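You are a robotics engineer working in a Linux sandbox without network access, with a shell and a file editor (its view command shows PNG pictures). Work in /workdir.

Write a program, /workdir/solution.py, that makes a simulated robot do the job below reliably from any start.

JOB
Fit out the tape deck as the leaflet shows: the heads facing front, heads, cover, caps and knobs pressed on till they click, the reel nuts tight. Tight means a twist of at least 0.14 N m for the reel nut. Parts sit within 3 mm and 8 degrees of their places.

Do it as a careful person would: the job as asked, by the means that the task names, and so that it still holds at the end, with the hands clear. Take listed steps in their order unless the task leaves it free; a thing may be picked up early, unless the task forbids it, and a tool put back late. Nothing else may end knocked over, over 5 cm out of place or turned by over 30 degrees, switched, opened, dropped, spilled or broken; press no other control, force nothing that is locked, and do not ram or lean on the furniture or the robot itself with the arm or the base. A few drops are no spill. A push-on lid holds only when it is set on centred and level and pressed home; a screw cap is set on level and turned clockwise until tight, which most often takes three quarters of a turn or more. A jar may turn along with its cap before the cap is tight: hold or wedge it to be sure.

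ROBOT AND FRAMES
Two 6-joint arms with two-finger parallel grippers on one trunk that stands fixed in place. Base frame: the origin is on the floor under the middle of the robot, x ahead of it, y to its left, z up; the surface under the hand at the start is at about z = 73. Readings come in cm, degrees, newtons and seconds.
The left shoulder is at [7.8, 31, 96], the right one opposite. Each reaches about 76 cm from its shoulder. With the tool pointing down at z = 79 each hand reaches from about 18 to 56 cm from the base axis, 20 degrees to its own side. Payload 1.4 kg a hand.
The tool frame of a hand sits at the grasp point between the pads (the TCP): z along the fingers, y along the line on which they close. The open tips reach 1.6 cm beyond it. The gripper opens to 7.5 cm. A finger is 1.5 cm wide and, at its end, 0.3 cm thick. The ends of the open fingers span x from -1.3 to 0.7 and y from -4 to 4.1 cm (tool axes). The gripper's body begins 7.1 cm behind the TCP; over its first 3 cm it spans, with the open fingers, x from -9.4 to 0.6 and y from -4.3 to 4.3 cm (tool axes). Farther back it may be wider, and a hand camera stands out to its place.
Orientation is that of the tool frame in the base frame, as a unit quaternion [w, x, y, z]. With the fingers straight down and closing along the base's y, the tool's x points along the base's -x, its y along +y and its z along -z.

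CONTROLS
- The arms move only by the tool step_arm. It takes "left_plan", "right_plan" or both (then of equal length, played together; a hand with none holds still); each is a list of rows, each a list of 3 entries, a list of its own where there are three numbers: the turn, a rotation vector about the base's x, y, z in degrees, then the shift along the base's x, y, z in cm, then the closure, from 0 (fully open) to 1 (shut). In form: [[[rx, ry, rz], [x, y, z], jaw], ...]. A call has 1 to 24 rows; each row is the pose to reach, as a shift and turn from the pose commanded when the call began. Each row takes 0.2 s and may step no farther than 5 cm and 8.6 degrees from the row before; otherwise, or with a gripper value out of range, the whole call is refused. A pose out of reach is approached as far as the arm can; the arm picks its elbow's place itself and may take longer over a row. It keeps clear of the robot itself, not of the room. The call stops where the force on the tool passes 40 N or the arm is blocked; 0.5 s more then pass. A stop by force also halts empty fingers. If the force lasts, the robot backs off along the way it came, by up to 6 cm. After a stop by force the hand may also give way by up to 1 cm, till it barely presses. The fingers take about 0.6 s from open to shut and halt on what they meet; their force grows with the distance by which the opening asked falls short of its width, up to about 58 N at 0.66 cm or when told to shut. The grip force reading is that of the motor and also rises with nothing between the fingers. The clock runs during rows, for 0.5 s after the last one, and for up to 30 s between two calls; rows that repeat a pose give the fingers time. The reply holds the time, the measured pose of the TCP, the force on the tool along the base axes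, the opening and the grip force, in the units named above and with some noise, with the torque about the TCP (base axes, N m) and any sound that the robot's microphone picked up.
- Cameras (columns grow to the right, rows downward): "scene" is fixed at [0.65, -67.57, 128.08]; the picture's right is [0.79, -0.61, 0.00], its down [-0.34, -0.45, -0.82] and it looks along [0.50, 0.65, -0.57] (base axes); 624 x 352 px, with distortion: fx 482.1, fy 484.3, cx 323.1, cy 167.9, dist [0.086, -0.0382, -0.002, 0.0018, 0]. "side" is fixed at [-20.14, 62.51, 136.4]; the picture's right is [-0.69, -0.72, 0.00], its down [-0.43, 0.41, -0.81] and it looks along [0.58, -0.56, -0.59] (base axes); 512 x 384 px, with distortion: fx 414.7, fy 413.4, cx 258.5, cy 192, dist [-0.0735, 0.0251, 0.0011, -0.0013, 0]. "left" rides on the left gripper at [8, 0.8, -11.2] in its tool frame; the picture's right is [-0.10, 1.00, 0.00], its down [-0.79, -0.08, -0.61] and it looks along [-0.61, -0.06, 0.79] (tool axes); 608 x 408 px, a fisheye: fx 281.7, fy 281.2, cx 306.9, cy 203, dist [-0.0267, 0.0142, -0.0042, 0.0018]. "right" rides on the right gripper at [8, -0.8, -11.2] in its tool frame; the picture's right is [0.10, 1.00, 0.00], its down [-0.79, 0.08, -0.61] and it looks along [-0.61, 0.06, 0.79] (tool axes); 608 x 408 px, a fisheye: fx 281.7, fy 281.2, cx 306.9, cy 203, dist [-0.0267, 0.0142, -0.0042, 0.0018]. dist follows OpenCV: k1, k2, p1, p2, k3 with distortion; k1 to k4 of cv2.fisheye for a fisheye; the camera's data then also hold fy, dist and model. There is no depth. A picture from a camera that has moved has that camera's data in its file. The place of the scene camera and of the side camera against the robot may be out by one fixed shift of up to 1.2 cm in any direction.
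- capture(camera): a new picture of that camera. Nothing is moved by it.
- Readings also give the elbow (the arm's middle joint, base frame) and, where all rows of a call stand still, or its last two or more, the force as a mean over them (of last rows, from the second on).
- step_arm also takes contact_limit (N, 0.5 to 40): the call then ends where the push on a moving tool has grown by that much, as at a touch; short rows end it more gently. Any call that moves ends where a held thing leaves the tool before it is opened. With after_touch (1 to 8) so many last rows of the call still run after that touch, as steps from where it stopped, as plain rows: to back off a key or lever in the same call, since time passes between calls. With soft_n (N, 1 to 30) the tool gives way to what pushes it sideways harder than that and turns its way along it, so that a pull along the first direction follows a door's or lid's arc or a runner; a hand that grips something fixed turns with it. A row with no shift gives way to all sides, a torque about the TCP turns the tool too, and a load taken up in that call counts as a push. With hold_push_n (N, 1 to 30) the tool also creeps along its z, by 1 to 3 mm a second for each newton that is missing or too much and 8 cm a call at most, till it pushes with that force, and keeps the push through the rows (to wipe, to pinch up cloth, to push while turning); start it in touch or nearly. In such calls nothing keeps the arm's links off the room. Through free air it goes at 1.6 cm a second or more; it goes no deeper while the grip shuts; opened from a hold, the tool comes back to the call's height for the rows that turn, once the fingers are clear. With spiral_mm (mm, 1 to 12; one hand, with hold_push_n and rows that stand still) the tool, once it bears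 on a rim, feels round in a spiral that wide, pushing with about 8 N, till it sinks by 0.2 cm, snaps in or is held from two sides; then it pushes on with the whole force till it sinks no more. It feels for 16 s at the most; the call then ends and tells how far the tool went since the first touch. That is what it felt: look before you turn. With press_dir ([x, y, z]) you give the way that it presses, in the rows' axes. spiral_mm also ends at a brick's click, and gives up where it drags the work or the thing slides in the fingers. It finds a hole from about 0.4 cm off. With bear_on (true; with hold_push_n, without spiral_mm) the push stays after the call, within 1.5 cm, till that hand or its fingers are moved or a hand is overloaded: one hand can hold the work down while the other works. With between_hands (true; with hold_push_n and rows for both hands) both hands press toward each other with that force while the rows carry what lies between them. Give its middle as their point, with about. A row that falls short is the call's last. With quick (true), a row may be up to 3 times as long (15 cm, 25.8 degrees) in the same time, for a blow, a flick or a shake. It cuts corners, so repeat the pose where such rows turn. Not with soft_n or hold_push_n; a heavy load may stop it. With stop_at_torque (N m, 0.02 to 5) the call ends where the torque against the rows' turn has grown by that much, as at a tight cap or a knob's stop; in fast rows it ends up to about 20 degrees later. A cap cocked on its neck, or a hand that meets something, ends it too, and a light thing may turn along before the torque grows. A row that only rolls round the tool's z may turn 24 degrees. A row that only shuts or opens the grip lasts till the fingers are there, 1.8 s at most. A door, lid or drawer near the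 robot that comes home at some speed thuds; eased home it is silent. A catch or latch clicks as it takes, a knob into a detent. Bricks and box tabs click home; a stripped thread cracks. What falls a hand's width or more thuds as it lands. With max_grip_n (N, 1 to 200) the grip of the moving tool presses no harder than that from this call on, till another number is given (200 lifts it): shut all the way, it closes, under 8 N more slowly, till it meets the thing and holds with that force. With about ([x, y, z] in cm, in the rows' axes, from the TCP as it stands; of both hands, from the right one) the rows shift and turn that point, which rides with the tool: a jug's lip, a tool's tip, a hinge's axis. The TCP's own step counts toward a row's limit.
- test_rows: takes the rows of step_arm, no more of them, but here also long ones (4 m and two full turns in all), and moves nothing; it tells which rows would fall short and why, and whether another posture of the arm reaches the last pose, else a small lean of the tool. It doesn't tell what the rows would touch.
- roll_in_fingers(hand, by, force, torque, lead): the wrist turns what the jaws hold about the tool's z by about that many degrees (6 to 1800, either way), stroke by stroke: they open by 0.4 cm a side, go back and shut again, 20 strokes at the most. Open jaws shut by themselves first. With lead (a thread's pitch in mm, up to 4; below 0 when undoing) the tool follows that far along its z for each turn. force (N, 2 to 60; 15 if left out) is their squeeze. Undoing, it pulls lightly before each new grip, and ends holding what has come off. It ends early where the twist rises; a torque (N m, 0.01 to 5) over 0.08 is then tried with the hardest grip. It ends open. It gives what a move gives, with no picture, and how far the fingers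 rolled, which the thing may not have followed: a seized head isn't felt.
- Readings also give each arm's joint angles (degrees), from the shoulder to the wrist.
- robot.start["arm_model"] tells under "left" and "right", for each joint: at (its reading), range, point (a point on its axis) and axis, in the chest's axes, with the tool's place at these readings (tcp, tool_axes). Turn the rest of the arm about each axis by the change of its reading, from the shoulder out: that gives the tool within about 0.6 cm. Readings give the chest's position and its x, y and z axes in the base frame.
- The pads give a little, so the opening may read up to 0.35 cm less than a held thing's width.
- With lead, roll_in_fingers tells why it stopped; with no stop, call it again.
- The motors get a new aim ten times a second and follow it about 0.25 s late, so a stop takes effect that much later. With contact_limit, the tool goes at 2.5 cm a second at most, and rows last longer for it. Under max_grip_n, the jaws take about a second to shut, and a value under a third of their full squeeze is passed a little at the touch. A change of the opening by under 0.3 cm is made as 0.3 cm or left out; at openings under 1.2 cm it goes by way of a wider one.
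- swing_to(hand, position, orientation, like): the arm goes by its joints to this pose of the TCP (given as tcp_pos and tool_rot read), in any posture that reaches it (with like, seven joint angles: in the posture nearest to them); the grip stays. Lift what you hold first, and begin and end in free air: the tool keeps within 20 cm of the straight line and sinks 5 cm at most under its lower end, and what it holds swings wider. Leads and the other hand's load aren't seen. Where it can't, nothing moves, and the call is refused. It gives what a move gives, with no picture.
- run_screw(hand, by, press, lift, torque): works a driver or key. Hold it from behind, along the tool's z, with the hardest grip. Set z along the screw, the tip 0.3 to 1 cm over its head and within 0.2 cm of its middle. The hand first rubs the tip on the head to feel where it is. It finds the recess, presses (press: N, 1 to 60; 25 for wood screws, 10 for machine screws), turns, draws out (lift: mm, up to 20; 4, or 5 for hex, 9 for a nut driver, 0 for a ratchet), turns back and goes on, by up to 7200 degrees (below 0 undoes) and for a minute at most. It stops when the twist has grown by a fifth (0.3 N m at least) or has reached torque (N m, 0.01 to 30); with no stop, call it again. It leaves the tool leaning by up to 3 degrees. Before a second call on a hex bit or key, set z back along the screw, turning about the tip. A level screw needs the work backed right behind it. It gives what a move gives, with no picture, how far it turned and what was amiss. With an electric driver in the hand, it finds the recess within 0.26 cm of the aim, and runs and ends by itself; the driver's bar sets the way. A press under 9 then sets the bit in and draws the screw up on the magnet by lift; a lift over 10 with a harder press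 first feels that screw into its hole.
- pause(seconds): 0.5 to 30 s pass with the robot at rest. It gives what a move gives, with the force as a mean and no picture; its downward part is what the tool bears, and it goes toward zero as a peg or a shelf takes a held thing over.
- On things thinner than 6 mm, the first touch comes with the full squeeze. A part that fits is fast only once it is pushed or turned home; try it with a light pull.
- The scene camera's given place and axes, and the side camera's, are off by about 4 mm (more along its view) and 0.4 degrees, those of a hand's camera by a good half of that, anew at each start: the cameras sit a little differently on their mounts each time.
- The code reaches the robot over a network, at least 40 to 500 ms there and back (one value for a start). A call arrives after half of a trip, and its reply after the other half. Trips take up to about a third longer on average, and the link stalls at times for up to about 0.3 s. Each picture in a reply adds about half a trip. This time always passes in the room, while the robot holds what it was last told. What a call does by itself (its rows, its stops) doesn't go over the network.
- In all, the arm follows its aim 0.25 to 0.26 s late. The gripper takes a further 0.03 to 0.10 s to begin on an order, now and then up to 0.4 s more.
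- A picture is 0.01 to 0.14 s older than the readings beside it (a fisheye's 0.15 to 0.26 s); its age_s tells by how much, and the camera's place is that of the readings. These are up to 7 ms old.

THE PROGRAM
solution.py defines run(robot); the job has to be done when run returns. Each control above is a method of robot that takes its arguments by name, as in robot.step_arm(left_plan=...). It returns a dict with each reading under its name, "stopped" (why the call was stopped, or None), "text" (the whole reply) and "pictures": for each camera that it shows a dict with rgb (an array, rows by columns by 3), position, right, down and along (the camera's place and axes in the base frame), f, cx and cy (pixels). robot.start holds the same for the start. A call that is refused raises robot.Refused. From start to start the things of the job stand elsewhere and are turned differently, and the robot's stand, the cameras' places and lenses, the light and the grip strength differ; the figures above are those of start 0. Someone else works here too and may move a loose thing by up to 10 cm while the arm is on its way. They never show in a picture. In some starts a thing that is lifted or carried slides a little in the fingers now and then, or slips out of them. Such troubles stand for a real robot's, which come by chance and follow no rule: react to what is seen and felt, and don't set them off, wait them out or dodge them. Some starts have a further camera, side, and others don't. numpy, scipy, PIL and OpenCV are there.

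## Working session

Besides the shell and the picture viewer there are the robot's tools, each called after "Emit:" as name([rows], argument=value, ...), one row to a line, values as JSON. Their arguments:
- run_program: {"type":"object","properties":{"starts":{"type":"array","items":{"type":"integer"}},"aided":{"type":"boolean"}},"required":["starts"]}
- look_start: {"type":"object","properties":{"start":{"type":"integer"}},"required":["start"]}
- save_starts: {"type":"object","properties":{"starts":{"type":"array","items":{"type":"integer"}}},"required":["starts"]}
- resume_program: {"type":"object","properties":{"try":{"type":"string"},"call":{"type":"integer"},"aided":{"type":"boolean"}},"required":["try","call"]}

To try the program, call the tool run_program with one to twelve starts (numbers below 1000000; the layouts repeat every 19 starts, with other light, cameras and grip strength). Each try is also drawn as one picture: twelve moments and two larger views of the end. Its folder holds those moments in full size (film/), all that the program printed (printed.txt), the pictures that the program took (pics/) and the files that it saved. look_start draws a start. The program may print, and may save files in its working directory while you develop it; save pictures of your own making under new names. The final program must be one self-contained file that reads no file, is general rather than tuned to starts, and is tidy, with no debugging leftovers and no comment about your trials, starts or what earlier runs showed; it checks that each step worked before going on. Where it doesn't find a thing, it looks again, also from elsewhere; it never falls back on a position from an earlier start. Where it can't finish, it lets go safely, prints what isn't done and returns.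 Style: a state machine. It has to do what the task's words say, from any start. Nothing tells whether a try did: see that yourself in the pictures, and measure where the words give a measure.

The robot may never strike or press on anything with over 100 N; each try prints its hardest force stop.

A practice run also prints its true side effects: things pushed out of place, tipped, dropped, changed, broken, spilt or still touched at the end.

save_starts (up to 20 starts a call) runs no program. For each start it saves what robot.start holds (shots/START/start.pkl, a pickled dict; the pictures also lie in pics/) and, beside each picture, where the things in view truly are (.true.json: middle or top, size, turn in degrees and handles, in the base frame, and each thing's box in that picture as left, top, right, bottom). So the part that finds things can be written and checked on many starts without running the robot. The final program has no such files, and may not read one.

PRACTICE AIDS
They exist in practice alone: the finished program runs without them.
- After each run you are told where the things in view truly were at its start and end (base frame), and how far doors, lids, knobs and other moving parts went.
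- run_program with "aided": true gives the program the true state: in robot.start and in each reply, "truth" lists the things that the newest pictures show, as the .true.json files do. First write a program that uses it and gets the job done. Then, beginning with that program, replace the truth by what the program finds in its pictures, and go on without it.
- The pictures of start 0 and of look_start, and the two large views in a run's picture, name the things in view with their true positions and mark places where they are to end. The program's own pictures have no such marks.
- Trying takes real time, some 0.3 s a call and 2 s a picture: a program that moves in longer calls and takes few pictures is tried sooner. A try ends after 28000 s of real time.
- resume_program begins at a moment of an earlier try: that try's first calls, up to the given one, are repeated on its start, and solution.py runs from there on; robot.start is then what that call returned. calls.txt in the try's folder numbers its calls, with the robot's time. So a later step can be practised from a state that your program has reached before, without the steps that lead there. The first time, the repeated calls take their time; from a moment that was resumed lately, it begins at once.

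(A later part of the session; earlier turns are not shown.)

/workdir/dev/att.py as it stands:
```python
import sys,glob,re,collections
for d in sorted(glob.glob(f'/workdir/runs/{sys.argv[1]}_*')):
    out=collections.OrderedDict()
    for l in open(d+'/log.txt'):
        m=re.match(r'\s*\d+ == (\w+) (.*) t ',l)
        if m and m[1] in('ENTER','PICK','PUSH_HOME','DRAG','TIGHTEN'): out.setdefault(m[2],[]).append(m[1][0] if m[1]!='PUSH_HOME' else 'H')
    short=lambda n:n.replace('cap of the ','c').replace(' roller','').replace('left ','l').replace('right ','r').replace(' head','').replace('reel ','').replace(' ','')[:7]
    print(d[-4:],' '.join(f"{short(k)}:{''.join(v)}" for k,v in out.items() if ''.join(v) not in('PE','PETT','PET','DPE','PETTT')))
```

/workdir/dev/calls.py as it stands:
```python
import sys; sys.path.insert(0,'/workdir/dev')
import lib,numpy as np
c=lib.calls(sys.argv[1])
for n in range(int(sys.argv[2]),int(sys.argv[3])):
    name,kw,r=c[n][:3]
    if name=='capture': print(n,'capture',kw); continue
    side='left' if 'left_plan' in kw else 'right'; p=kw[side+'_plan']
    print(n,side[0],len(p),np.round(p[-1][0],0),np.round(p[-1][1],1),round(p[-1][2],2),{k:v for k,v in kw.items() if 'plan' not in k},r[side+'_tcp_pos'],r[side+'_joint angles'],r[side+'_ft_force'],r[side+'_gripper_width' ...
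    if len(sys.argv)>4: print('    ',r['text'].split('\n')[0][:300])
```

Emit:
run_program(starts=[2064,2083,2052,2054,2059,2061,2063,2068,2070,2060,2069,2065])

```text
start 2064: the program ran to its end; ended at 1267 s after 647 calls; force stops 0; side effects: none; picture: runs/023_start2064/film.png
truly, at the start (base frame, cm): tape deck middle [38.8, 0.5, 78.7], turned 176.0 degrees; reel table middle [51.2, 22.1, 74.7], turned 112.0 degrees; full tape reel middle [47.4, 38.2, 77.7], turned -90.0 degrees; reel table middle [50.8, -23.9, 74.7], turned -74.0 degrees; empty tape reel middle [47.4, -32.8, 77.7], turned -90.0 degrees; guide roller middle [27.8, 48.6, 73.8], turned 92.0 degrees; guide roller middle [39.7, -43.1, 73.8], turned -99.0 degrees; pinch roller middle [36.6, -24.7, 74.7], turned 102.0 degrees; capstan sleeve middle [26.5, -33.9, 75.0], turned -85.0 degrees; reel nut middle [41.9, 25.5, 74.7], turned -90.0 degrees; reel nut middle [41.9, -20.1, 74.7], turned -90.0 degrees; roller cap middle [34.9, 30.7, 74.7], turned -90.0 degrees; roller cap middle [28.7, -19.5, 74.7], turned -90.0 degrees; roller cap middle [27.6, -26.6, 74.7], turned 151.0 degrees; control knob middle [34.9, 36.5, 74.7], turned -90.0 degrees; control knob middle [33.8, 43.7, 74.7], turned 53.0 degrees
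truly, at the end (base frame, cm): tape deck middle [38.8, 0.5, 78.7], turned 176.0 degrees; reel table middle [47.1, -5.0, 80.0], turned 94.0 degrees; full tape reel middle [47.1, -5.0, 81.4], turned -131.0 degrees; reel table middle [30.0, -3.9, 80.0], turned -35.0 degrees; empty tape reel middle [30.0, -4.0, 81.4], turned 52.0 degrees; guide roller middle [24.9, 5.9, 80.1], turned -71.0 degrees; guide roller middle [53.1, 4.1, 80.1], turned -133.0 degrees; pinch roller middle [29.9, 8.2, 80.1], turned 144.0 degrees; capstan sleeve middle [29.7, 5.7, 80.4], turned -134.0 degrees; reel nut middle [30.0, -4.0, 82.9], turned -129.0 degrees; reel nut middle [47.0, -5.0, 82.9], turned 24.0 degrees; roller cap middle [29.9, 8.3, 81.7], turned -154.0 degrees; roller cap middle [53.1, 4.1, 81.7], turned -63.0 degrees; roller cap middle [24.9, 5.9, 81.7], turned -166.0 degrees; control knob middle [53.4, 9.8, 80.2], turned 162.0 degrees; control knob middle [48.9, 10.1, 80.2], turned -10.0 degrees
The tape deck is fitted out.
real 2774 cpu 218 calls 647

start 2083: the program ran to its end; ended at 1340 s after 606 calls; force stops 0; side effects: none; picture: runs/023_start2083/film.png
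truly, at the start (base frame, cm): tape deck middle [38.8, 0.5, 78.7], turned 177.0 degrees; reel table middle [51.2, 22.1, 74.7], turned 112.0 degrees; full tape reel middle [47.4, 38.2, 77.7], turned -90.0 degrees; reel table middle [50.8, -23.9, 74.7], turned -74.0 degrees; empty tape reel middle [47.4, -32.8, 77.7], turned -90.0 degrees; guide roller middle [27.7, 48.6, 73.8], turned 92.0 degrees; guide roller middle [39.7, -43.1, 73.8], turned -99.0 degrees; pinch roller middle [36.6, -24.7, 74.7], turned 102.0 degrees; capstan sleeve middle [26.5, -33.9, 75.0], turned -85.0 degrees; reel nut middle [41.9, 25.5, 74.7], turned -90.0 degrees; reel nut middle [41.9, -20.1, 74.7], turned -90.0 degrees; roller cap middle [34.9, 30.7, 74.7], turned -90.0 degrees; roller cap middle [28.7, -19.5, 74.7], turned -90.0 degrees; roller cap middle [27.6, -26.6, 74.7], turned 151.0 degrees; control knob middle [34.9, 36.5, 74.7], turned -90.0 degrees; control knob middle [33.8, 43.7, 74.7], turned 54.0 degrees
truly, at the end (base frame, cm): tape deck middle [38.8, 0.5, 78.7], turned 177.0 degrees; reel table middle [30.0, -3.9, 80.0], turned 74.0 degrees; full tape reel middle [47.0, -5.0, 81.4], turned -134.0 degrees; reel table middle [47.1, -5.0, 80.0], turned -119.0 degrees; empty tape reel middle [30.0, -4.0, 81.4], turned -39.0 degrees; guide roller middle [24.9, 5.9, 80.1], turned -71.0 degrees; guide roller middle [53.1, 4.2, 80.1], turned -131.0 degrees; pinch roller middle [29.9, 8.3, 80.1], turned 143.0 degrees; capstan sleeve middle [29.7, 5.7, 80.4], turned -130.0 degrees; reel nut middle [30.0, -3.9, 82.9], turned -138.0 degrees; reel nut middle [47.0, -5.0, 82.9], turned -80.0 degrees; roller cap middle [29.9, 8.3, 81.7], turned -153.0 degrees; roller cap middle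 [53.1, 4.2, 81.7], turned -65.0 degrees; roller cap middle [24.9, 5.9, 81.7], turned -152.0 degrees; control knob middle [53.4, 9.9, 80.2], turned 161.0 degrees; control knob middle [48.9, 10.1, 80.2], turned 0.0 degrees
The tape deck is fitted out.
real 2803 cpu 167 calls 606

start 2052: the program ran to its end; ended at 1238 s after 630 calls; force stops 0; side effects: none; picture: runs/023_start2052/film.png
truly, at the start (base frame, cm): tape deck middle [44.4, 7.7, 78.7], turned -90.0 degrees; reel table middle [54.4, 31.2, 74.7], turned -90.0 degrees; full tape reel middle [52.4, 43.2, 77.7], turned -90.0 degrees; reel table middle [45.9, -20.8, 74.7], turned 85.0 degrees; empty tape reel middle [52.4, -27.8, 77.7], turned -90.0 degrees; guide roller middle [47.4, 35.3, 74.7], turned 56.0 degrees; guide roller middle [27.7, -22.9, 74.2], turned -114.0 degrees; pinch roller middle [53.2, -15.5, 74.7], turned 0.0 degrees; capstan sleeve middle [38.7, -16.6, 75.0], turned 85.0 degrees; reel nut middle [46.9, 30.5, 74.7], turned -90.0 degrees; reel nut middle [46.9, -15.1, 74.7], turned -90.0 degrees; roller cap middle [39.9, 35.7, 74.7], turned -90.0 degrees; roller cap middle [33.7, -14.5, 74.7], turned -90.0 degrees; roller cap middle [33.7, -20.3, 74.7], turned -90.0 degrees; control knob middle [39.9, 41.5, 74.7], turned -90.0 degrees; control knob middle [39.9, 47.3, 74.7], turned -90.0 degrees
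truly, at the end (base frame, cm): tape deck middle [44.4, 7.7, 78.7], turned -90.0 degrees; reel table middle [49.4, 16.2, 80.0], turned 178.0 degrees; full tape reel middle [49.3, 16.3, 81.4], turned -137.0 degrees; reel table middle [49.4, -0.8, 80.0], turned 158.0 degrees; empty tape reel middle [49.4, -0.8, 81.4], turned -63.0 degrees; guide roller middle [39.9, 21.7, 80.1], turned 131.0 degrees; guide roller middle [39.9, -6.5, 80.1], turned -158.0 degrees; pinch roller middle [37.2, -1.7, 80.1], turned 0.0 degrees; capstan sleeve middle [39.8, -1.7, 80.4], turned 101.0 degrees; reel nut middle [49.4, 16.2, 82.9], turned -105.0 degrees; reel nut middle [49.4, -0.8, 82.9], turned -83.0 degrees; roller cap middle [39.9, 21.7, 81.7], turned -104.0 degrees; roller cap middle [37.2, -1.7, 81.7], turned -60.0 degrees; roller cap middle [39.9, -6.5, 81.7], turned -75.0 degrees; control knob middle [34.2, 12.7, 80.2], turned -120.0 degrees; control knob middle [34.2, 17.2, 80.2], turned -135.0 degrees
The tape deck is fitted out.
real 2969 cpu 186 calls 630

start 2054: the program ran to its end; ended at 1132 s after 604 calls; force stops 0; side effects: none; picture: runs/023_start2054/film.png
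truly, at the start (base frame, cm): tape deck middle [44.4, 7.7, 78.7], turned -90.0 degrees; reel table middle [54.0, 32.0, 74.7], turned -156.0 degrees; full tape reel middle [52.4, 43.2, 77.7], turned -90.0 degrees; reel table middle [57.4, -19.3, 74.7], turned 85.0 degrees; empty tape reel middle [52.4, -27.8, 77.7], turned -90.0 degrees; guide roller middle [27.4, 33.6, 73.8], turned -35.0 degrees; guide roller middle [39.9, -14.5, 74.7], turned -90.0 degrees; pinch roller middle [36.6, -25.2, 74.7], turned 24.0 degrees; capstan sleeve middle [44.9, -22.5, 75.0], turned -52.0 degrees; reel nut middle [47.3, 31.8, 74.7], turned 13.0 degrees; reel nut middle [46.9, -15.1, 74.7], turned -90.0 degrees; roller cap middle [38.1, 37.0, 74.7], turned -124.0 degrees; roller cap middle [34.2, -13.4, 74.7], turned 46.0 degrees; roller cap middle [33.7, -20.3, 74.7], turned -90.0 degrees; control knob middle [39.9, 41.5, 74.7], turned -90.0 degrees; control knob middle [39.9, 47.3, 74.7], turned -90.0 degrees
truly, at the end (base frame, cm): tape deck middle [44.4, 7.7, 78.7], turned -90.0 degrees; reel table middle [49.4, 16.2, 80.0], turned -112.0 degrees; full tape reel middle [49.4, 16.3, 81.4], turned -137.0 degrees; reel table middle [49.4, -0.8, 80.0], turned 74.0 degrees; empty tape reel middle [49.4, -0.8, 81.4], turned -59.0 degrees; guide roller middle [39.9, 21.7, 80.1], turned -50.0 degrees; guide roller middle [39.9, -6.5, 80.1], turned -84.0 degrees; pinch roller middle [37.2, -1.7, 80.1], turned 27.0 degrees; capstan sleeve middle [39.7, -1.7, 80.4], turned -172.0 degrees; reel nut middle [49.4, 16.2, 82.9], turned -2.0 degrees; reel nut middle [49.4, -0.8, 82.9], turned -83.0 degrees; roller cap middle [39.9, 21.7, 81.7], turned -154.0 degrees; roller cap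 middle [37.2, -1.7, 81.7], turned 77.0 degrees; roller cap middle [39.9, -6.5, 81.7], turned -75.0 degrees; control knob middle [34.2, 12.7, 80.2], turned -119.0 degrees; control knob middle [34.2, 17.2, 80.2], turned -151.0 degrees
The tape deck is fitted out.
real 2666 cpu 162 calls 604

start 2059: the program ran to its end; ended at 1375 s after 687 calls; force stops 0; side effects: none; picture: runs/023_start2059/film.png
truly, at the start (base frame, cm): tape deck middle [54.4, -7.3, 78.7], turned -90.0 degrees; reel table middle [63.4, 19.5, 74.7], turned -10.0 degrees; full tape reel middle [62.4, 28.2, 77.7], turned -90.0 degrees; reel table middle [66.1, -33.5, 74.7], turned -43.0 degrees; empty tape reel middle [62.4, -42.8, 77.7], turned -90.0 degrees; guide roller middle [36.6, 29.3, 74.1], turned 91.0 degrees; guide roller middle [49.9, -29.5, 74.7], turned -90.0 degrees; pinch roller middle [42.1, -40.8, 74.7], turned 93.0 degrees; capstan sleeve middle [46.4, -43.2, 75.0], turned 152.0 degrees; reel nut middle [56.9, 15.5, 74.7], turned -90.0 degrees; reel nut middle [56.9, -30.1, 74.7], turned -90.0 degrees; roller cap middle [47.9, 22.2, 74.7], turned 54.0 degrees; roller cap middle [43.7, -29.5, 74.7], turned -90.0 degrees; roller cap middle [43.7, -35.3, 74.7], turned -90.0 degrees; control knob middle [49.9, 26.5, 74.7], turned -90.0 degrees; control knob middle [48.8, 33.6, 74.7], turned 145.0 degrees
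truly, at the end (base frame, cm): tape deck middle [54.4, -7.3, 78.7], turned -90.0 degrees; reel table middle [59.4, 1.2, 80.0], turned -45.0 degrees; full tape reel middle [59.4, 1.3, 81.4], turned -146.0 degrees; reel table middle [59.4, -15.8, 80.0], turned -10.0 degrees; empty tape reel middle [59.4, -15.8, 81.4], turned -40.0 degrees; guide roller middle [49.9, 6.8, 80.1], turned 106.0 degrees; guide roller middle [49.9, -21.5, 80.1], turned -75.0 degrees; pinch roller middle [47.2, -16.7, 80.1], turned 123.0 degrees; capstan sleeve middle [49.8, -16.7, 80.4], turned 172.0 degrees; reel nut middle [59.4, 1.2, 82.9], turned -105.0 degrees; reel nut middle [59.4, -15.8, 82.9], turned -76.0 degrees; roller cap middle [49.9, 6.7, 81.7], turned 41.0 degrees; roller cap middle [47.2, -16.7, 81.7], turned -75.0 degrees; roller cap middle [49.9, -21.5, 81.7], turned -60.0 degrees; control knob middle [44.2, -2.3, 80.2], turned -135.0 degrees; control knob middle [44.2, 6.7, 80.2], turned 114.0 degrees
The tape deck is fitted out.
real 2911 cpu 156 calls 687

start 2061: the program ran to its end; ended at 1345 s after 743 calls; force stops 0; side effects: none; picture: runs/023_start2061/film.png
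truly, at the start (base frame, cm): tape deck middle [54.4, -7.3, 78.7], turned -90.0 degrees; reel table middle [64.4, 16.2, 74.7], turned -90.0 degrees; full tape reel middle [62.4, 28.2, 77.7], turned -90.0 degrees; reel table middle [64.5, -32.0, 74.7], turned -62.0 degrees; empty tape reel middle [62.4, -42.8, 77.7], turned -90.0 degrees; guide roller middle [37.8, 27.5, 74.2], turned 115.0 degrees; guide roller middle [37.6, -4.3, 73.8], turned -149.0 degrees; pinch roller middle [54.4, -35.5, 74.7], turned -125.0 degrees; capstan sleeve middle [39.6, -40.8, 75.0], turned 16.0 degrees; reel nut middle [56.9, 15.5, 74.7], turned -90.0 degrees; reel nut middle [56.9, -30.1, 74.7], turned -90.0 degrees; roller cap middle [48.5, 20.2, 74.7], turned 35.0 degrees; roller cap middle [43.7, -29.5, 74.7], turned -90.0 degrees; roller cap middle [43.7, -35.3, 74.7], turned -90.0 degrees; control knob middle [49.9, 26.5, 74.7], turned -90.0 degrees; control knob middle [49.9, 32.3, 74.7], turned -90.0 degrees
truly, at the end (base frame, cm): tape deck middle [54.4, -7.3, 78.7], turned -90.0 degrees; reel table middle [59.4, 1.2, 80.0], turned -120.0 degrees; full tape reel middle [59.4, 1.2, 81.4], turned -148.0 degrees; reel table middle [59.4, -15.7, 80.0], turned -48.0 degrees; empty tape reel middle [59.4, -15.8, 81.4], turned -47.0 degrees; guide roller middle [49.9, 6.7, 80.1], turned -22.0 degrees; guide roller middle [49.9, -21.5, 80.1], turned -136.0 degrees; pinch roller middle [47.2, -16.7, 80.1], turned -94.0 degrees; capstan sleeve middle [49.8, -16.7, 80.4], turned 45.0 degrees; reel nut middle [59.4, 1.2, 82.9], turned -105.0 degrees; reel nut middle [59.4, -15.8, 82.9], turned -75.0 degrees; roller cap middle [49.9, 6.7, 81.7], turned 19.0 degrees; roller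 cap middle [47.2, -16.7, 81.7], turned -75.0 degrees; roller cap middle [49.9, -21.5, 81.7], turned -60.0 degrees; control knob middle [44.2, -2.3, 80.2], turned -135.0 degrees; control knob middle [44.2, 6.7, 80.2], turned -120.0 degrees
The tape deck is fitted out.
real 2997 cpu 220 calls 743

start 2063: the program ran to its end; ended at 1262 s after 667 calls; force stops 0; side effects: none; picture: runs/023_start2063/film.png
truly, at the start (base frame, cm): tape deck middle [49.4, 12.7, 78.7], turned -90.0 degrees; reel table middle [59.4, 36.2, 74.7], turned -90.0 degrees; full tape reel middle [57.4, 48.2, 77.7], turned -90.0 degrees; reel table middle [59.4, -10.8, 74.7], turned -90.0 degrees; empty tape reel middle [57.4, -22.8, 77.7], turned -90.0 degrees; guide roller middle [49.6, 46.3, 74.7], turned 174.0 degrees; guide roller middle [33.0, -2.4, 74.3], turned -148.0 degrees; pinch roller middle [49.6, -18.2, 74.7], turned -176.0 degrees; capstan sleeve middle [35.4, -19.2, 75.0], turned 119.0 degrees; reel nut middle [50.2, 34.4, 74.7], turned -61.0 degrees; reel nut middle [50.6, -11.9, 74.7], turned -97.0 degrees; roller cap middle [44.9, 40.7, 74.7], turned -90.0 degrees; roller cap middle [38.7, -9.5, 74.7], turned -90.0 degrees; roller cap middle [39.6, -16.3, 74.7], turned 38.0 degrees; control knob middle [44.9, 46.5, 74.7], turned -90.0 degrees; control knob middle [45.8, 51.7, 74.7], turned -59.0 degrees
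truly, at the end (base frame, cm): tape deck middle [49.4, 12.7, 78.7], turned -90.0 degrees; reel table middle [54.4, 21.2, 80.0], turned -107.0 degrees; full tape reel middle [54.4, 21.2, 81.4], turned -128.0 degrees; reel table middle [54.4, 4.2, 80.0], turned -104.0 degrees; empty tape reel middle [54.4, 4.2, 81.4], turned -70.0 degrees; guide roller middle [45.0, 26.7, 80.1], turned 98.0 degrees; guide roller middle [44.9, -1.5, 80.1], turned 142.0 degrees; pinch roller middle [42.2, 3.3, 80.1], turned -119.0 degrees; capstan sleeve middle [44.8, 3.3, 80.4], turned 147.0 degrees; reel nut middle [54.4, 21.2, 82.9], turned -61.0 degrees; reel nut middle [54.4, 4.2, 82.9], turned -81.0 degrees; roller cap middle [44.9, 26.7, 81.7], turned -105.0 degrees; roller cap middle [42.2, 3.3, 81.7], turned -90.0 degrees; roller cap middle [44.9, -1.5, 81.7], turned 53.0 degrees; control knob middle [39.2, 17.7, 80.2], turned -120.0 degrees; control knob middle [39.2, 22.2, 80.2], turned -105.0 degrees
Setback: the reel nut has moved in the fingers.
The tape deck is fitted out.
real 2757 cpu 115 calls 667

start 2068: the program ran to its end; ended at 1471 s after 469 calls; force stops 0; side effects: none; picture: runs/023_start2068/film.png
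truly, at the start (base frame, cm): tape deck middle [54.4, -2.3, 78.7], turned -90.0 degrees; reel table middle [64.4, 21.2, 74.7], turned -90.0 degrees; full tape reel middle [62.4, 33.2, 77.7], turned -90.0 degrees; reel table middle [66.7, -27.4, 74.7], turned -75.0 degrees; empty tape reel middle [62.4, -37.8, 77.7], turned -90.0 degrees; guide roller middle [36.6, 32.3, 73.8], turned 89.0 degrees; guide roller middle [39.1, -47.5, 73.8], turned -176.0 degrees; pinch roller middle [38.2, -32.9, 74.4], turned 47.0 degrees; capstan sleeve middle [49.3, -25.4, 75.0], turned -104.0 degrees; reel nut middle [56.9, 20.5, 74.7], turned -90.0 degrees; reel nut middle [56.9, -25.1, 74.7], turned -90.0 degrees; roller cap middle [51.7, 23.8, 74.7], turned 100.0 degrees; roller cap middle [43.7, -24.5, 74.7], turned -90.0 degrees; roller cap middle [44.2, -31.9, 74.7], turned -178.0 degrees; control knob middle [51.1, 31.0, 74.7], turned -170.0 degrees; control knob middle [49.9, 37.3, 74.7], turned -90.0 degrees
truly, at the end (base frame, cm): tape deck middle [54.4, -2.3, 78.7], turned -90.0 degrees; reel table middle [64.4, 21.2, 74.7], turned -90.0 degrees; full tape reel middle [62.4, 33.2, 77.7], turned -90.0 degrees; reel table middle [66.7, -27.4, 74.7], turned -75.0 degrees; empty tape reel middle [62.4, -37.8, 77.7], turned -90.0 degrees; guide roller middle [36.6, 32.3, 73.8], turned 89.0 degrees; guide roller middle [39.1, -47.5, 73.8], turned -176.0 degrees; pinch roller middle [38.2, -32.9, 74.4], turned 47.0 degrees; capstan sleeve middle [49.3, -25.4, 75.0], turned -104.0 degrees; reel nut middle [56.9, 20.5, 74.7], turned -90.0 degrees; reel nut middle [56.9, -25.1, 74.7], turned -90.0 degrees; roller cap middle [51.7, 23.8, 74.7], turned 100.0 degrees;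 roller cap middle [43.7, -24.5, 74.7], turned -90.0 degrees; roller cap middle [44.2, -31.9, 74.7], turned -178.0 degrees; control knob middle [51.1, 31.0, 74.7], turned -170.0 degrees; control knob middle [49.9, 37.3, 74.7], turned -90.0 degrees
Setback: the fingers did not get hold of the erase head.
Setback: the erase head was not found.
Not done: erase head, record head, play head, capstan sleeve, pinch roller, left guide roller, right guide roller, cap of the pinch roller, cap of the left guide roller, cap of the right guide roller, head cover, knob 1, knob 2, knob 3, left reel table, right reel table, full reel, empty reel, left reel nut, right reel nut. The last trouble: the erase head was not found.
real 3040 cpu 1159 calls 469

start 2070: the program ran to its end; ended at 1106 s after 615 calls; force stops 0; side effects: none; picture: runs/023_start2070/film.png
truly, at the start (base frame, cm): tape deck middle [49.4, 12.7, 78.7], turned -90.0 degrees; reel table middle [59.4, 36.2, 74.7], turned -90.0 degrees; full tape reel middle [57.4, 48.2, 77.7], turned -90.0 degrees; reel table middle [59.8, -12.9, 74.7], turned 26.0 degrees; empty tape reel middle [57.4, -22.8, 77.7], turned -90.0 degrees; guide roller middle [32.0, 52.6, 74.1], turned 95.0 degrees; guide roller middle [31.7, -30.0, 73.8], turned -128.0 degrees; pinch roller middle [57.7, -31.3, 74.3], turned -108.0 degrees; capstan sleeve middle [52.6, -31.3, 74.1], turned 59.0 degrees; reel nut middle [53.5, 35.9, 74.7], turned 1.0 degrees; reel nut middle [52.4, -11.3, 74.7], turned 166.0 degrees; roller cap middle [44.9, 40.7, 74.7], turned -90.0 degrees; roller cap middle [38.7, -9.5, 74.7], turned -90.0 degrees; roller cap middle [38.7, -15.3, 74.7], turned -90.0 degrees; control knob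 middle [44.9, 46.5, 74.7], turned -90.0 degrees; control knob middle [44.9, 52.3, 74.7], turned -90.0 degrees
truly, at the end (base frame, cm): tape deck middle [49.4, 12.7, 78.7], turned -90.0 degrees; reel table middle [54.3, 21.3, 80.0], turned 73.0 degrees; full tape reel middle [54.4, 21.3, 81.4], turned 44.0 degrees; reel table middle [54.4, 4.2, 80.0], turned -18.0 degrees; empty tape reel middle [54.4, 4.1, 81.4], turned -74.0 degrees; guide roller middle [44.9, 26.7, 80.1], turned 113.0 degrees; guide roller middle [44.9, -1.5, 80.1], turned 157.0 degrees; pinch roller middle [42.2, 3.3, 80.1], turned -3.0 degrees; capstan sleeve middle [44.8, 3.3, 80.4], turned 29.0 degrees; reel nut middle [54.4, 21.2, 82.9], turned -13.0 degrees; reel nut middle [54.4, 4.2, 82.9], turned 166.0 degrees; roller cap middle [44.9, 26.7, 81.7], turned -105.0 degrees; roller cap middle [42.2, 3.3, 81.7], turned -90.0 degrees; roller cap middle [44.9, -1.5, 81.7], turned -90.0 degrees; control knob middle [39.2, 17.7, 80.2], turned -135.0 degrees; control knob middle [39.2, 22.2, 80.2], turned -135.0 degrees
The tape deck is fitted out.
real 2660 cpu 129 calls 615

start 2060: the program ran to its end; ended at 1132 s after 622 calls; force stops 0; side effects: none; picture: runs/023_start2060/film.png
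truly, at the start (base frame, cm): tape deck middle [38.9, 6.6, 78.7], turned 1.0 degrees; reel table middle [51.1, 28.6, 74.7], turned -130.0 degrees; full tape reel middle [47.4, 43.2, 77.7], turned -90.0 degrees; reel table middle [49.4, -15.8, 74.7], turned -90.0 degrees; empty tape reel middle [47.4, -27.8, 77.7], turned -90.0 degrees; guide roller middle [40.4, 49.7, 74.7], turned -15.0 degrees; guide roller middle [33.0, -13.6, 74.7], turned -129.0 degrees; pinch roller middle [39.3, -27.4, 74.7], turned -84.0 degrees; capstan sleeve middle [43.6, -21.6, 75.0], turned -174.0 degrees; reel nut middle [41.0, 29.0, 74.7], turned 17.0 degrees; reel nut middle [41.9, -15.1, 74.7], turned -90.0 degrees; roller cap middle [34.9, 35.7, 74.7], turned -90.0 degrees; roller cap middle [28.7, -14.5, 74.7], turned -90.0 degrees; roller cap middle [27.6, -19.5, 74.7], turned 71.0 degrees; control knob middle [34.9, 41.5, 74.7], turned -90.0 degrees; control knob middle [34.9, 47.3, 74.7], turned -90.0 degrees
truly, at the end (base frame, cm): tape deck middle [38.9, 6.6, 78.7], turned 1.0 degrees; reel table middle [47.4, 11.8, 80.0], turned -158.0 degrees; full tape reel middle [30.3, 11.5, 81.4], turned -157.0 degrees; reel table middle [30.3, 11.5, 80.0], turned -57.0 degrees; empty tape reel middle [47.3, 11.9, 81.4], turned -139.0 degrees; guide roller middle [53.2, 2.4, 80.1], turned -14.0 degrees; guide roller middle [25.0, 1.8, 80.1], turned -96.0 degrees; pinch roller middle [48.5, -0.4, 80.1], turned -25.0 degrees; capstan sleeve middle [48.4, 2.3, 80.4], turned -143.0 degrees; reel nut middle [30.3, 11.5, 82.9], turned -20.0 degrees; reel nut middle [47.3, 11.8, 82.9], turned 0.0 degrees; roller cap middle [53.2, 2.4, 81.7], turned 150.0 degrees; roller cap middle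 [48.5, -0.4, 81.7], turned -75.0 degrees; roller cap middle [25.0, 1.8, 81.7], turned 131.0 degrees; control knob middle [29.6, -3.8, 80.2], turned -160.0 degrees; control knob middle [34.1, -3.7, 80.2], turned -169.0 degrees
The tape deck is fitted out.
real 2656 cpu 113 calls 622

start 2069: the program ran to its end; ended at 1508 s after 849 calls; force stops 0; side effects: none; picture: runs/023_start2069/film.png
truly, at the start (base frame, cm): tape deck middle [59.4, 2.7, 78.7], turned -90.0 degrees; reel table middle [70.2, 28.6, 74.7], turned 179.0 degrees; full tape reel middle [67.4, 38.2, 77.7], turned -90.0 degrees; reel table middle [69.4, -20.8, 74.7], turned -90.0 degrees; empty tape reel middle [67.4, -32.8, 77.7], turned -90.0 degrees; guide roller middle [43.0, 43.0, 74.3], turned -156.0 degrees; guide roller middle [41.6, -27.8, 73.8], turned 172.0 degrees; pinch roller middle [49.3, -31.1, 74.7], turned 58.0 degrees; capstan sleeve middle [44.6, -21.1, 75.0], turned -30.0 degrees; reel nut middle [61.9, 25.5, 74.7], turned -90.0 degrees; reel nut middle [60.0, -22.0, 74.7], turned 61.0 degrees; roller cap middle [54.9, 30.7, 74.7], turned -90.0 degrees; roller cap middle [48.7, -19.5, 74.7], turned -90.0 degrees; roller cap middle [48.7, -25.3, 74.7], turned -90.0 degrees; control knob middle [54.9, 36.5, 74.7], turned -90.0 degrees; control knob middle [54.9, 42.3, 74.7], turned -90.0 degrees
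truly, at the end (base frame, cm): tape deck middle [59.4, 2.7, 78.7], turned -90.0 degrees; reel table middle [64.4, 11.2, 80.0], turned 165.0 degrees; full tape reel middle [64.4, 11.3, 81.4], turned -145.0 degrees; reel table middle [64.4, -5.8, 80.0], turned -72.0 degrees; empty tape reel middle [64.4, -5.8, 81.4], turned -44.0 degrees; guide roller middle [55.0, 16.7, 80.1], turned -67.0 degrees; guide roller middle [54.9, -11.5, 80.1], turned 157.0 degrees; pinch roller middle [52.2, -6.7, 80.1], turned 73.0 degrees; capstan sleeve middle [54.8, -6.7, 80.4], turned -56.0 degrees; reel nut middle [64.4, 11.2, 82.9], turned -105.0 degrees; reel nut middle [64.4, -5.8, 82.9], turned 63.0 degrees; roller cap middle [54.9, 16.7, 81.7], turned -108.0 degrees; roller cap middle [52.2, -6.7, 81.7], turned -74.0 degrees; roller cap middle [54.9, -11.5, 81.7], turned -89.0 degrees; control knob middle [49.2, 7.7, 80.2], turned -122.0 degrees; control knob middle [49.2, 16.7, 80.2], turned -120.0 degrees
Setback: the cover would not go into its place.
The tape deck is fitted out.
real 3414 cpu 140 calls 849

start 2065: the program ran to its end; ended at 1091 s after 620 calls; force stops 0; side effects: none; picture: runs/023_start2065/film.png
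truly, at the start (base frame, cm): tape deck middle [44.4, 7.7, 78.7], turned -90.0 degrees; reel table middle [52.9, 33.5, 74.7], turned -35.0 degrees; full tape reel middle [52.4, 43.2, 77.7], turned -90.0 degrees; reel table middle [39.6, -19.7, 74.7], turned 29.0 degrees; empty tape reel middle [52.4, -27.8, 77.7], turned -90.0 degrees; guide roller middle [29.1, 53.3, 73.8], turned 0.0 degrees; guide roller middle [27.8, -2.6, 74.2], turned -82.0 degrees; pinch roller middle [48.9, -36.2, 74.4], turned 100.0 degrees; capstan sleeve middle [29.6, -17.6, 75.0], turned 88.0 degrees; reel nut middle [46.0, 28.5, 74.7], turned 95.0 degrees; reel nut middle [46.9, -15.1, 74.7], turned -90.0 degrees; roller cap middle [39.9, 35.7, 74.7], turned -90.0 degrees; roller cap middle [33.7, -14.5, 74.7], turned -90.0 degrees; roller cap middle [33.4, -21.3, 74.7], turned 15.0 degrees; control knob middle [39.9, 41.5, 74.7], turned -90.0 degrees; control knob middle [39.9, 47.3, 74.7], turned -90.0 degrees
truly, at the end (base frame, cm): tape deck middle [44.4, 7.7, 78.7], turned -90.0 degrees; reel table middle [49.4, 16.1, 80.0], turned 7.0 degrees; full tape reel middle [49.4, 16.3, 81.4], turned -140.0 degrees; reel table middle [49.5, -0.8, 80.0], turned 8.0 degrees; empty tape reel middle [49.4, -0.9, 81.4], turned -54.0 degrees; guide roller middle [39.9, 21.7, 80.1], turned 30.0 degrees; guide roller middle [39.9, -6.5, 80.1], turned 41.0 degrees; pinch roller middle [37.2, -1.7, 80.1], turned -155.0 degrees; capstan sleeve middle [39.8, -1.7, 80.4], turned 120.0 degrees; reel nut middle [49.4, 16.2, 82.9], turned 19.0 degrees; reel nut middle [49.4, -0.8, 82.9], turned -84.0 degrees; roller cap middle [39.9, 21.7, 81.7], turned -105.0 degrees; roller cap middle [37.2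, -1.7, 81.7], turned -60.0 degrees; roller cap middle [39.9, -6.5, 81.7], turned 29.0 degrees; control knob middle [34.2, 12.7, 80.2], turned -120.0 degrees; control knob middle [34.2, 17.2, 80.2], turned -150.0 degrees
The tape deck is fitted out.
real 2643 cpu 175 calls 620
```

```bash
cd /workdir && grep -v "  look\|  swing" runs/023_start2068/log.txt | cut -c1-420 | head -60; python dev/att.py 023 | cut -c1-200
```

```text
   0 == ORIENT None t 0.00
   9 == FIND None t 10.90
  30    found ((reel [-35.5 8.0 3.8] 1.38 0) (reel [35.5 8.0 3.8] 1.36 0) (cover [38.8 -5.6 1.6] 1.12 0) (reel table [-23.5 10.0 .80] 1.52 0) (reel table [25.1 12.2 .80] 1.48 0) (reel nut [22.8 2.5 .85] 1.35 0) (reel nut [-22.8 2.5 .85] 1.32 0) (cap [-26.1 -2.6 .77] 1.49 0) (cap [29.6 -10.2 .77] 1.37 0) (cap [22.2 -10.7 .77] 1.35 0) (pinch roller [30.6 -16.2 .46] 1.24 28) (knob [-39.6 -10.7 .82] 1.58 0) (knob [-33.3 
  30    doubtful ((holder [50.9 16.1 -.40] 0.46 0) (erase head [-24.3 -9.1 .98] 0.90 90) (erase head [-35.4 -17.8 1.7] 0.78 0) (erase head [44.7 -15.5 1.7] 0.49 0) (erase head [-23.9 17.0 1.7] 0.48 0))
  34    closer erase head 0.85 [-24.3 -9.1 .98] 90.00
  38    closer erase head 0.49 [-34.6 -18.4 1.7] 0.00
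  38    holder (([-22.2 -10.7 .50] 1.29))
  38    wall 4.08 0
  38    tape (([-35.5 8.0 3.8] 0.19) ([35.5 8.0 3.8] 0.04))
  38 == CHOOSE None t 87.70
  38 == PLAN erase head t 87.70
  38    clearing ()
  38 plan erase head 13.30 ((left 2.61 h-12 t30 c0.5 [-24.  -8.] h0 t30 c0.1 [-14.   3.]) (right 1.97 h90 t60 c0.4 [-14.   3.] h-0 t-30 c0.3 ))
  38 == PICK erase head t 87.70
  41    track [.09 .02 -.01] [-.00 .00 -.03] 1.06
  43    down [.01 .01 -.02] [-.01 -1.0 1.5] None
  44    shut 2.58 2.61 [-.00 .02 -.03]
  45    grip [.12 .01 .01] 0.02 [.49]
  46 == PUT_DOWN erase head t 110.30
  48    grip [-.00 -.01 .02] 0.16 [.60]
  53    track [.03 -.03 -.03] [-.00 .00 -.55] 0.94
  53 == PLAN erase head t 117.40
  53    clearing ()
  53 plan erase head 7.40 ((right 1.97 h89 t60 c0.5 [-14.   3.] h-0 t-30 c0.3 ))
  53 == PICK erase head t 117.40
  55    track [-.03 .06 -.00] [-.00 .00 -.22] 0.91
  61    down [-.17 .14 .50] [1.0 -1.3 5.9] None
  65 !! TROUBLE Trouble('the fingers did not get hold of the erase head')
  65 == RECOVER erase head t 139.60
  66 == FIND erase head t 140.40
  71    found ()
  71    doubtful ((erase head [-33.0 15.7 .07] 0.78 90) (erase head [-24.6 .86 1.7] 0.56 0) (erase head [-15.8 14.4 1.7] 0.47 0))
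  75    closer erase head 0.61 [-33.3 13.7 .08] 90.00
  80    closer erase head 0.45 [-23.1 2.1 .99] 90.00
  94    found ()
  94    doubtful ((erase head [28.7 11.1 1.7] 0.66 0) (erase head [-37.6 -10.0 1.7] 0.57 0) (erase head [-23.4 -9.2 1.7] 0.53 0) (erase head [-46.0 5.9 .09] 0.47 90) (erase head [-47.6 2.0 1.7] 0.43 0))
  98    closer erase head 0.82 [30.7 10.3 1.7] 0.00
 111    found ()
 111    doubtful ((erase head [-35.4 -17.9 1.7] 0.83 0) (erase head [44.6 -15.5 1.7] 0.49 0))
 115    closer erase head 0.49 [-34.5 -18.4 1.7] 0.00
 120    closer erase head 0.54 [44.9 -16.0 1.7] 0.00
 132    found ()
 132    doubtful ((erase head [41.2 -5.0 1.7] 0.74 0) (erase head [-35.5 -17.6 1.7] 0.49 0))
 137    closer erase head 0.00 [41.2 -5.2 2.3] 0.00
 142    closer erase head 0.50 [-34.7 -18.4 1.7] 0.00
 154    found ()
 154    doubtful ((erase head [-34.6 -18.4 1.7] 0.58 0) (erase head [-19.1 -10.0 1.7] 0.46 0))
 158    closer erase head 0.58 [-34.6 -18.4 1.7] 0.00
 162    closer erase head 0.58 [-18.1 -11.6 1.7] 0.00
 162 == CHOOSE erase head t 473.10
 162 == PLAN erase head t 473.10
 162    clearing ()
 162 plan erase head 4.10 ((left 1.96 h92 t20 c0.0 [-35. -18.] h90 t20 c0.3 ))
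 162 == PICK erase head t 473.10
 165    track [-.08 -.99 -.01] [.00 .00 -1.4] 0.41
 165    GONE erase head [-34.6 -18.4 1.7]
 165 == FIND erase head t 480.60
 169    found ()
 169    doubtful ((erase head [-27.7 9.9 .95] 0.75 91) (erase head [-24.7 1.4 1.7] 0.68 0) (erase head [-34.6 -18.3 1.7] 0.61 0) (erase head [-41.9 -4.7 1.7] 0.51 0) (erase head [-42.7 9.2 1.7] 0.44 0) (erase head [-24.5 6.7 1.7] 0.43 0))
 173    closer erase head 0.46 [-28.2 7.9 1.7] 0.00
2052 record:PPE pinch:PEE rguide:PEE crguide:PEE headcov:PPPE knob1:PEE
2054 erase:PPE pinch:PEE headcov:PPPE
2059 record:PPE play:PEE emptyre:PEE rnut:PEETT
2060 lnut:PPETT rnut:PEEETT
2061 erase:PPPPE record:PEEEE play:PEE lguide:PEE crguide:PPE knob1:PEE rnut:PEETT
2063 play:PPE record:PEE crguide:PEE headcov:PPE emptyre:PEE rnut:PEEPETT
2064 play:PPE clguide:PEEE headcov:PPE ltable:PPE fullree:PPE emptyre:PPE
2065 record:PPE lguide:PPE headcov:PPPE
2068 erase:PPP
2069 record:PPEEE pinch:PEE headcov:PPEEEEEEEEEEEPE knob3:PEEEE ltable:DPEE emptyre:PEE
2070 play:PPE capstan:PEE headcov:PPEE
2083 play:PPE headcov:PPE knob2:PEE fullree:PPE
```

View /workdir/runs/023_start2068/film.png

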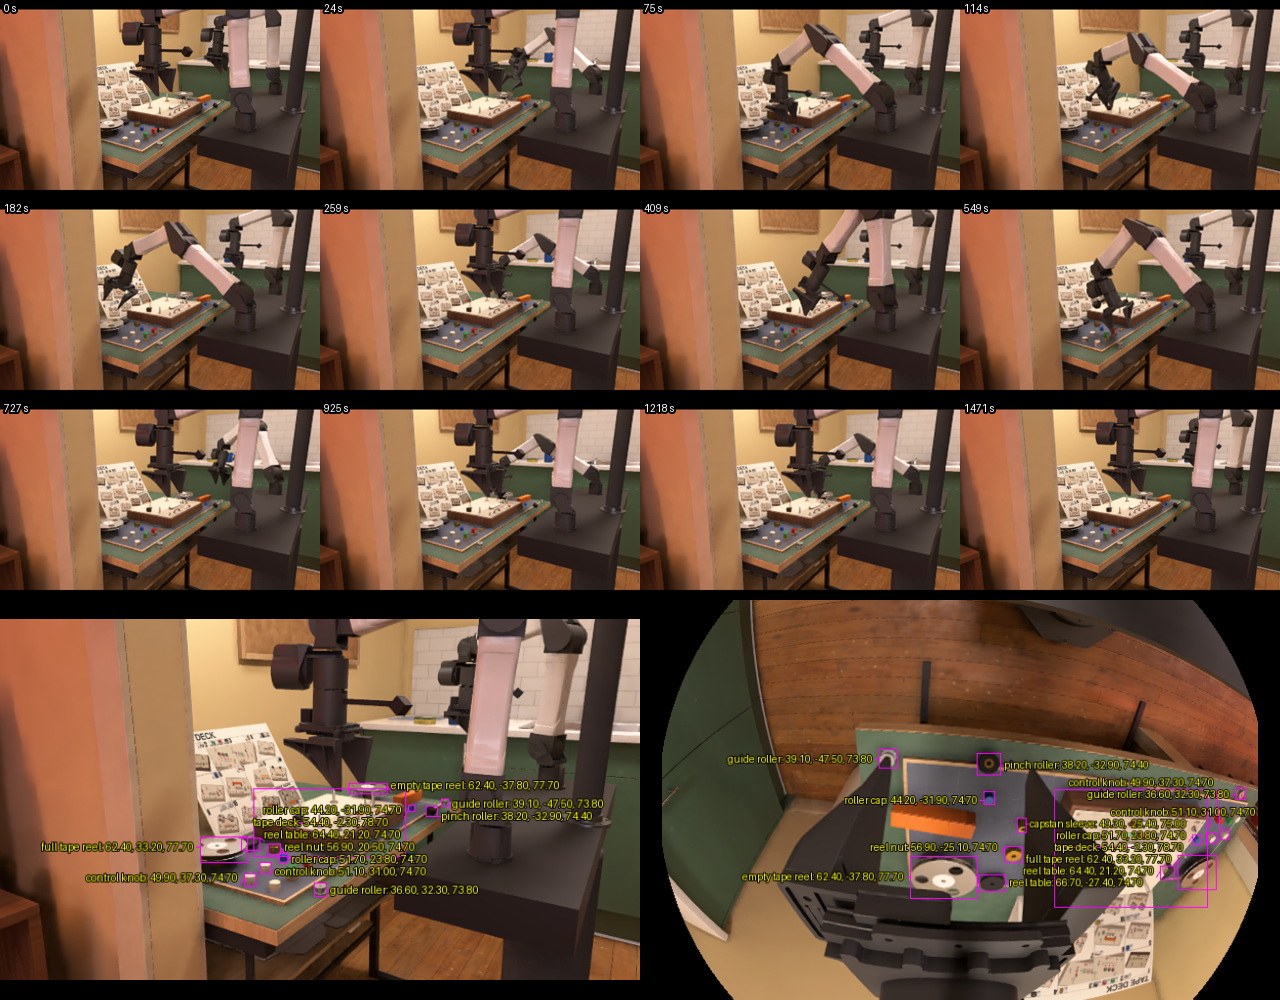

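```bash
cd /workdir && sed -n '/^  53 == PICK/,/^  75 /p' runs/023_start2068/log.txt | cut -c1-200; python dev/calls.py 023_start2068 56 66 | cut -c1-250; grep -n "capture" runs/023_start2068/calls.txt | sed -n 20,26p | cut -c1-80; grep -n "def fit_at" -B1 -A48 src/h_finding.py; grep -n "def floor_heights" -A14 src/*.py
```

```text
  53 == PICK erase head t 117.40
  54    swing left 3 True None [-.18 -.21 -.20]
  55    look left True [88 88] [138 145] [-.04 -.03 .07]
  55    track [-.03 .06 -.00] [-.00 .00 -.22] 0.91
  56    swing left 1 True None [-.04 .06 -.01]
  58    swing right 1 True None [.17 -.05 .33]
  59    look right True [36 55] [126 138] [-.04 .02 .26]
  61    down [-.17 .14 .50] [1.0 -1.3 5.9] None
  65 !! TROUBLE Trouble('the fingers did not get hold of the erase head')
  65 == RECOVER erase head t 139.60
  66 == FIND erase head t 140.40
  67    swing right 1 True None [.17 .30 .19]
  68    swing left 1 True None [-.09 -.22 -.02]
  69    look left True [104 104] [131 138] [-.03 .01 .02]
  70    swing left 1 True None [.05 .26 -.08]
  71    look left True [98 100] [307 313] [-.13 .02 -.07]
  71    found ()
  71    doubtful ((erase head [-33.0 15.7 .07] 0.78 90) (erase head [-24.6 .86 1.7] 0.56 0) (erase head [-15.8 14.4 1.7] 0.47 0))
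  72    swing left 1 True None [.16 -.15 .19]
  73    look left True [135 137] [66 75] [-.03 .03 -.00]
  74    swing left 1 True None [-.08 .10 .17]
  75    look left True [62 64] [0 0] [.02 .06 .02]
56 l 15 [-36.   7. 100.] [-23.5  28.7  10. ] 0.0 {} [27.11, 37.74, 97.11] [-16.8, -1.9, 0.0, 108.3, 72.7, 90.8, -14.5] [3.0, 0.7, 1.1] 7.49 None None 128.8
57 r 1 [0. 0. 0.] [0. 0. 0.] 0.52 {} [26.26, -37.48, 97.16] [-17.6, -1.7, 0.0, 108.4, 75.0, 88.3, -19.8] [0.4, 0.1, -0.1] 3.6 None None 129.8
58 r 17 [ -2. -59.  -1.] [ 29.3  48.8 -13.4] 0.52 {} [55.53, 11.13, 84.14] [47.5, 64.8, 0.0, 51.6, 16.4, 128.4, 27.4] [-4.6, -4.3, 2.1] 3.6 None None 133.9
59 capture {'camera': 'right'}
60 r 2 [ 0.  0. -0.] [ 0.   0.2 -2.5] 0.52 {} [55.58, 11.43, 81.55] [47.6, 68.3, 0.0, 50.4, 14.7, 128.5, 28.4] [-6.3, -7.5, 1.5] 3.6 None None 135.3
61 r 2 [-0. -0.  0.] [-0.  -0.1 -1.5] 0.52 {} [55.69, 11.48, 80.53] [47.6, 69.1, 0.0, 51.7, 11.8, 128.6, 27.7] [-1.2, -1.0, 5.9] 3.6 None None 136.3
62 r 1 [-0.  0. -0.] [-0.1 -0.2 -0.5] 0.52 {} [55.69, 11.45, 80.45] [47.6, 69.0, 0.0, 52.1, 11.4, 128.5, 27.6] [-5.1, -6.0, 9.7] 3.6 None None 137.1
63 r 1 [-0.  0. -0.] [-0.1 -0.1 -0.4] 0.52 {} [55.7, 11.43, 80.4] [47.6, 69.2, 0.0, 51.7, 11.7, 128.5, 27.6] [2.6, 2.5, 12.0] 3.6 None None 137.8
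64 r 1 [0. 0. 0.] [0. 0. 0.] 0.52 {} [55.7, 11.42, 80.38] [47.6, 69.2, 0.0, 51.7, 11.7, 128.5, 27.6] [1.7, 1.5, 11.9] 3.6 None None 138.6
65 r 2 [ 0.  0. -0.] [ 0.  -0.   3.5] 0.52 {} [55.31, 11.09, 82.21] [47.6, 66.9, 0.0, 51.2, 16.2, 128.6, 28.7] [0.6, 0.9, -2.6] 3.6 None None 139.6
45:45 109.1 s capture
48:48 113.0 s capture
53:53 117.6 s capture
55:55 124.9 s capture
59:59 134.2 s capture
69:69 147.7 s capture
71:71 150.2 s capture
103-
104:def fit_at(kind, place, views, things, ways=9, enough=0.15):
105-    """The part of a kind that fits best about a place, in any of the so many likeliest ways to lie, till one is plainer than enough."""
106-    views = best_views(place, kind.shape.high[0], views, things)
107-    around = place + circle(kind.shape.radius + 1.5, 0, 1.0)[:, :3]
108-    near = [t for t in things if any(view.blockers(around, [t]) for view in views)]
109-    best = 0.0, pose(place)
110-    for count, poses in zip(range(ways), likely_poses(kind, place, things)):
111-        if not views or best[0] > kind.plain + enough:
112-            break
113-        score, at = search(kind, poses, views, near, 0.6 + 0.4 * kind.shape.radius if kind.colours else 2.0)
114-        best = max(best, (score - 0.03 * min(count, 2), at), key=first)
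115-    if best[0] > 0.5:
116-        at = refine(kind.shape, best[1], views, freedom_of(np.diag([0.3, 0.3, 0.15]), np.diag([5, 5, 5])), near)
117-        best = max(best, (sight(kind, at, views, near) - 0.06, at), key=first)
118-    nearest = min([length(place - view.eye) for view in views], default=0)
119-    on_table = (apply(best[1], kind.shape.centre)[:2] - WORK_AREA.T).prod(0).max() < 0
120-    return Thing(kind.name, kind.shape, best[1], kind, best[0] * np.interp(nearest, (35, 45), (1, 0.7)) * on_table)
121-
122-
123-def true_way_up(part, views, things):
124-    """The pose of a part that may have tumbled, after trying every way in which it can lie."""
125-    shape, other = part.shape, fit_at(part.kind, part.centre, views, things, enough=np.inf)
126-    part = other if other.sight > part.sight + 0.08 else part
127-    if part.kind not in (CAPS, KNOBS) or abs(part.pose[2, 2]) < 0.95:
128-        return part.pose
129-    top = part.centre + shape.centre[2] * EZ
130-    bore, around = ([view.tints(top + circle(radius, 0, 0.1)[:, :3])[:, 0].mean() for view in best_views(top, 0.5, views, things)]
131-                    for radius in (0.12, 0.58))
132-    note('   bore', np.subtract(bore, around))  # dev
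133-    return resting(shape, EZ if sum(bore) - sum(around) < -0.25 * len(bore) else -EZ, top, top[2] - shape.high[2])
134-
135-
136-def overlap(a, b):
137-    """How deep two things reach into each other."""
138-    if length(a.centre - b.centre) > a.shape.radius + b.shape.radius:
139-        return 0.0
140-    return max(-p.distances(apply(q.pose, np.vstack([q.shape.skin, q.shape.centre]))).min() for p, q in ((a, b), (b, a)))
141-
142-
143-def shades(thing, place):
144-    """Whether a place lies in the shade under a reel, where no part is."""
145-    return thing.kind is REELS and length((place - thing.centre)[:2]) < 6.6 and 1 < (thing.centre - place)[2] < 4.5
146-
147-
148-def clashes(part, things):
149-    return any(overlap(part, t) > 0.3 or shades(t, part.centre) for t in things)
150-
151-
152-def lacking(kind, things):
src/h_finding.py:12:def floor_heights(points, things):
src/h_finding.py-13-    """The heights at which a part would come to rest at some points: on table, mat, deck (the first of the things) or a reel on it."""
src/h_finding.py-14-    on_deck = (abs(apply(inverse(things[0].pose), points)[..., :2]) < DECK.high[:2]).all(-1)
src/h_finding.py-15-    heights = np.where(on_deck, PLATE_Z, np.where((abs(points[..., :2]) < MAT_OUTER).all(-1), 0.0, TABLE_Z))
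src/h_finding.py-16-    for reel in filter(is_mounted_reel, things):
src/h_finding.py-17-        heights = np.where(length((points - reel.centre)[..., :2]) < REEL.high[0], reel.centre[2] + REEL.centre[2], heights)
src/h_finding.py-18-    return heights
src/h_finding.py-19-
src/h_finding.py-20-
src/h_finding.py-21-def balance(view, things):
src/h_finding.py-22-    """Notes in a view where the mat's rim is in it and what colour the mat has, as mat, table and deck show it."""
src/h_finding.py-23-    view.mute(np.vstack([MAT_RIM, MAT_EDGE, placed(pose(TABLE_Z * EZ), MAT_EDGE)]))
src/h_finding.py-24-    points = grid(spread(-48, 48, 2.5), spread(-18, 21, 2.5), (0,)).reshape(-1, 3)
src/h_finding.py-25-    points[:, 2] = floor_heights(points, things[:1])
src/h_finding.py-26-    points = points[view.shows(points, things) & (length(points - view.eye) < 45)]
```

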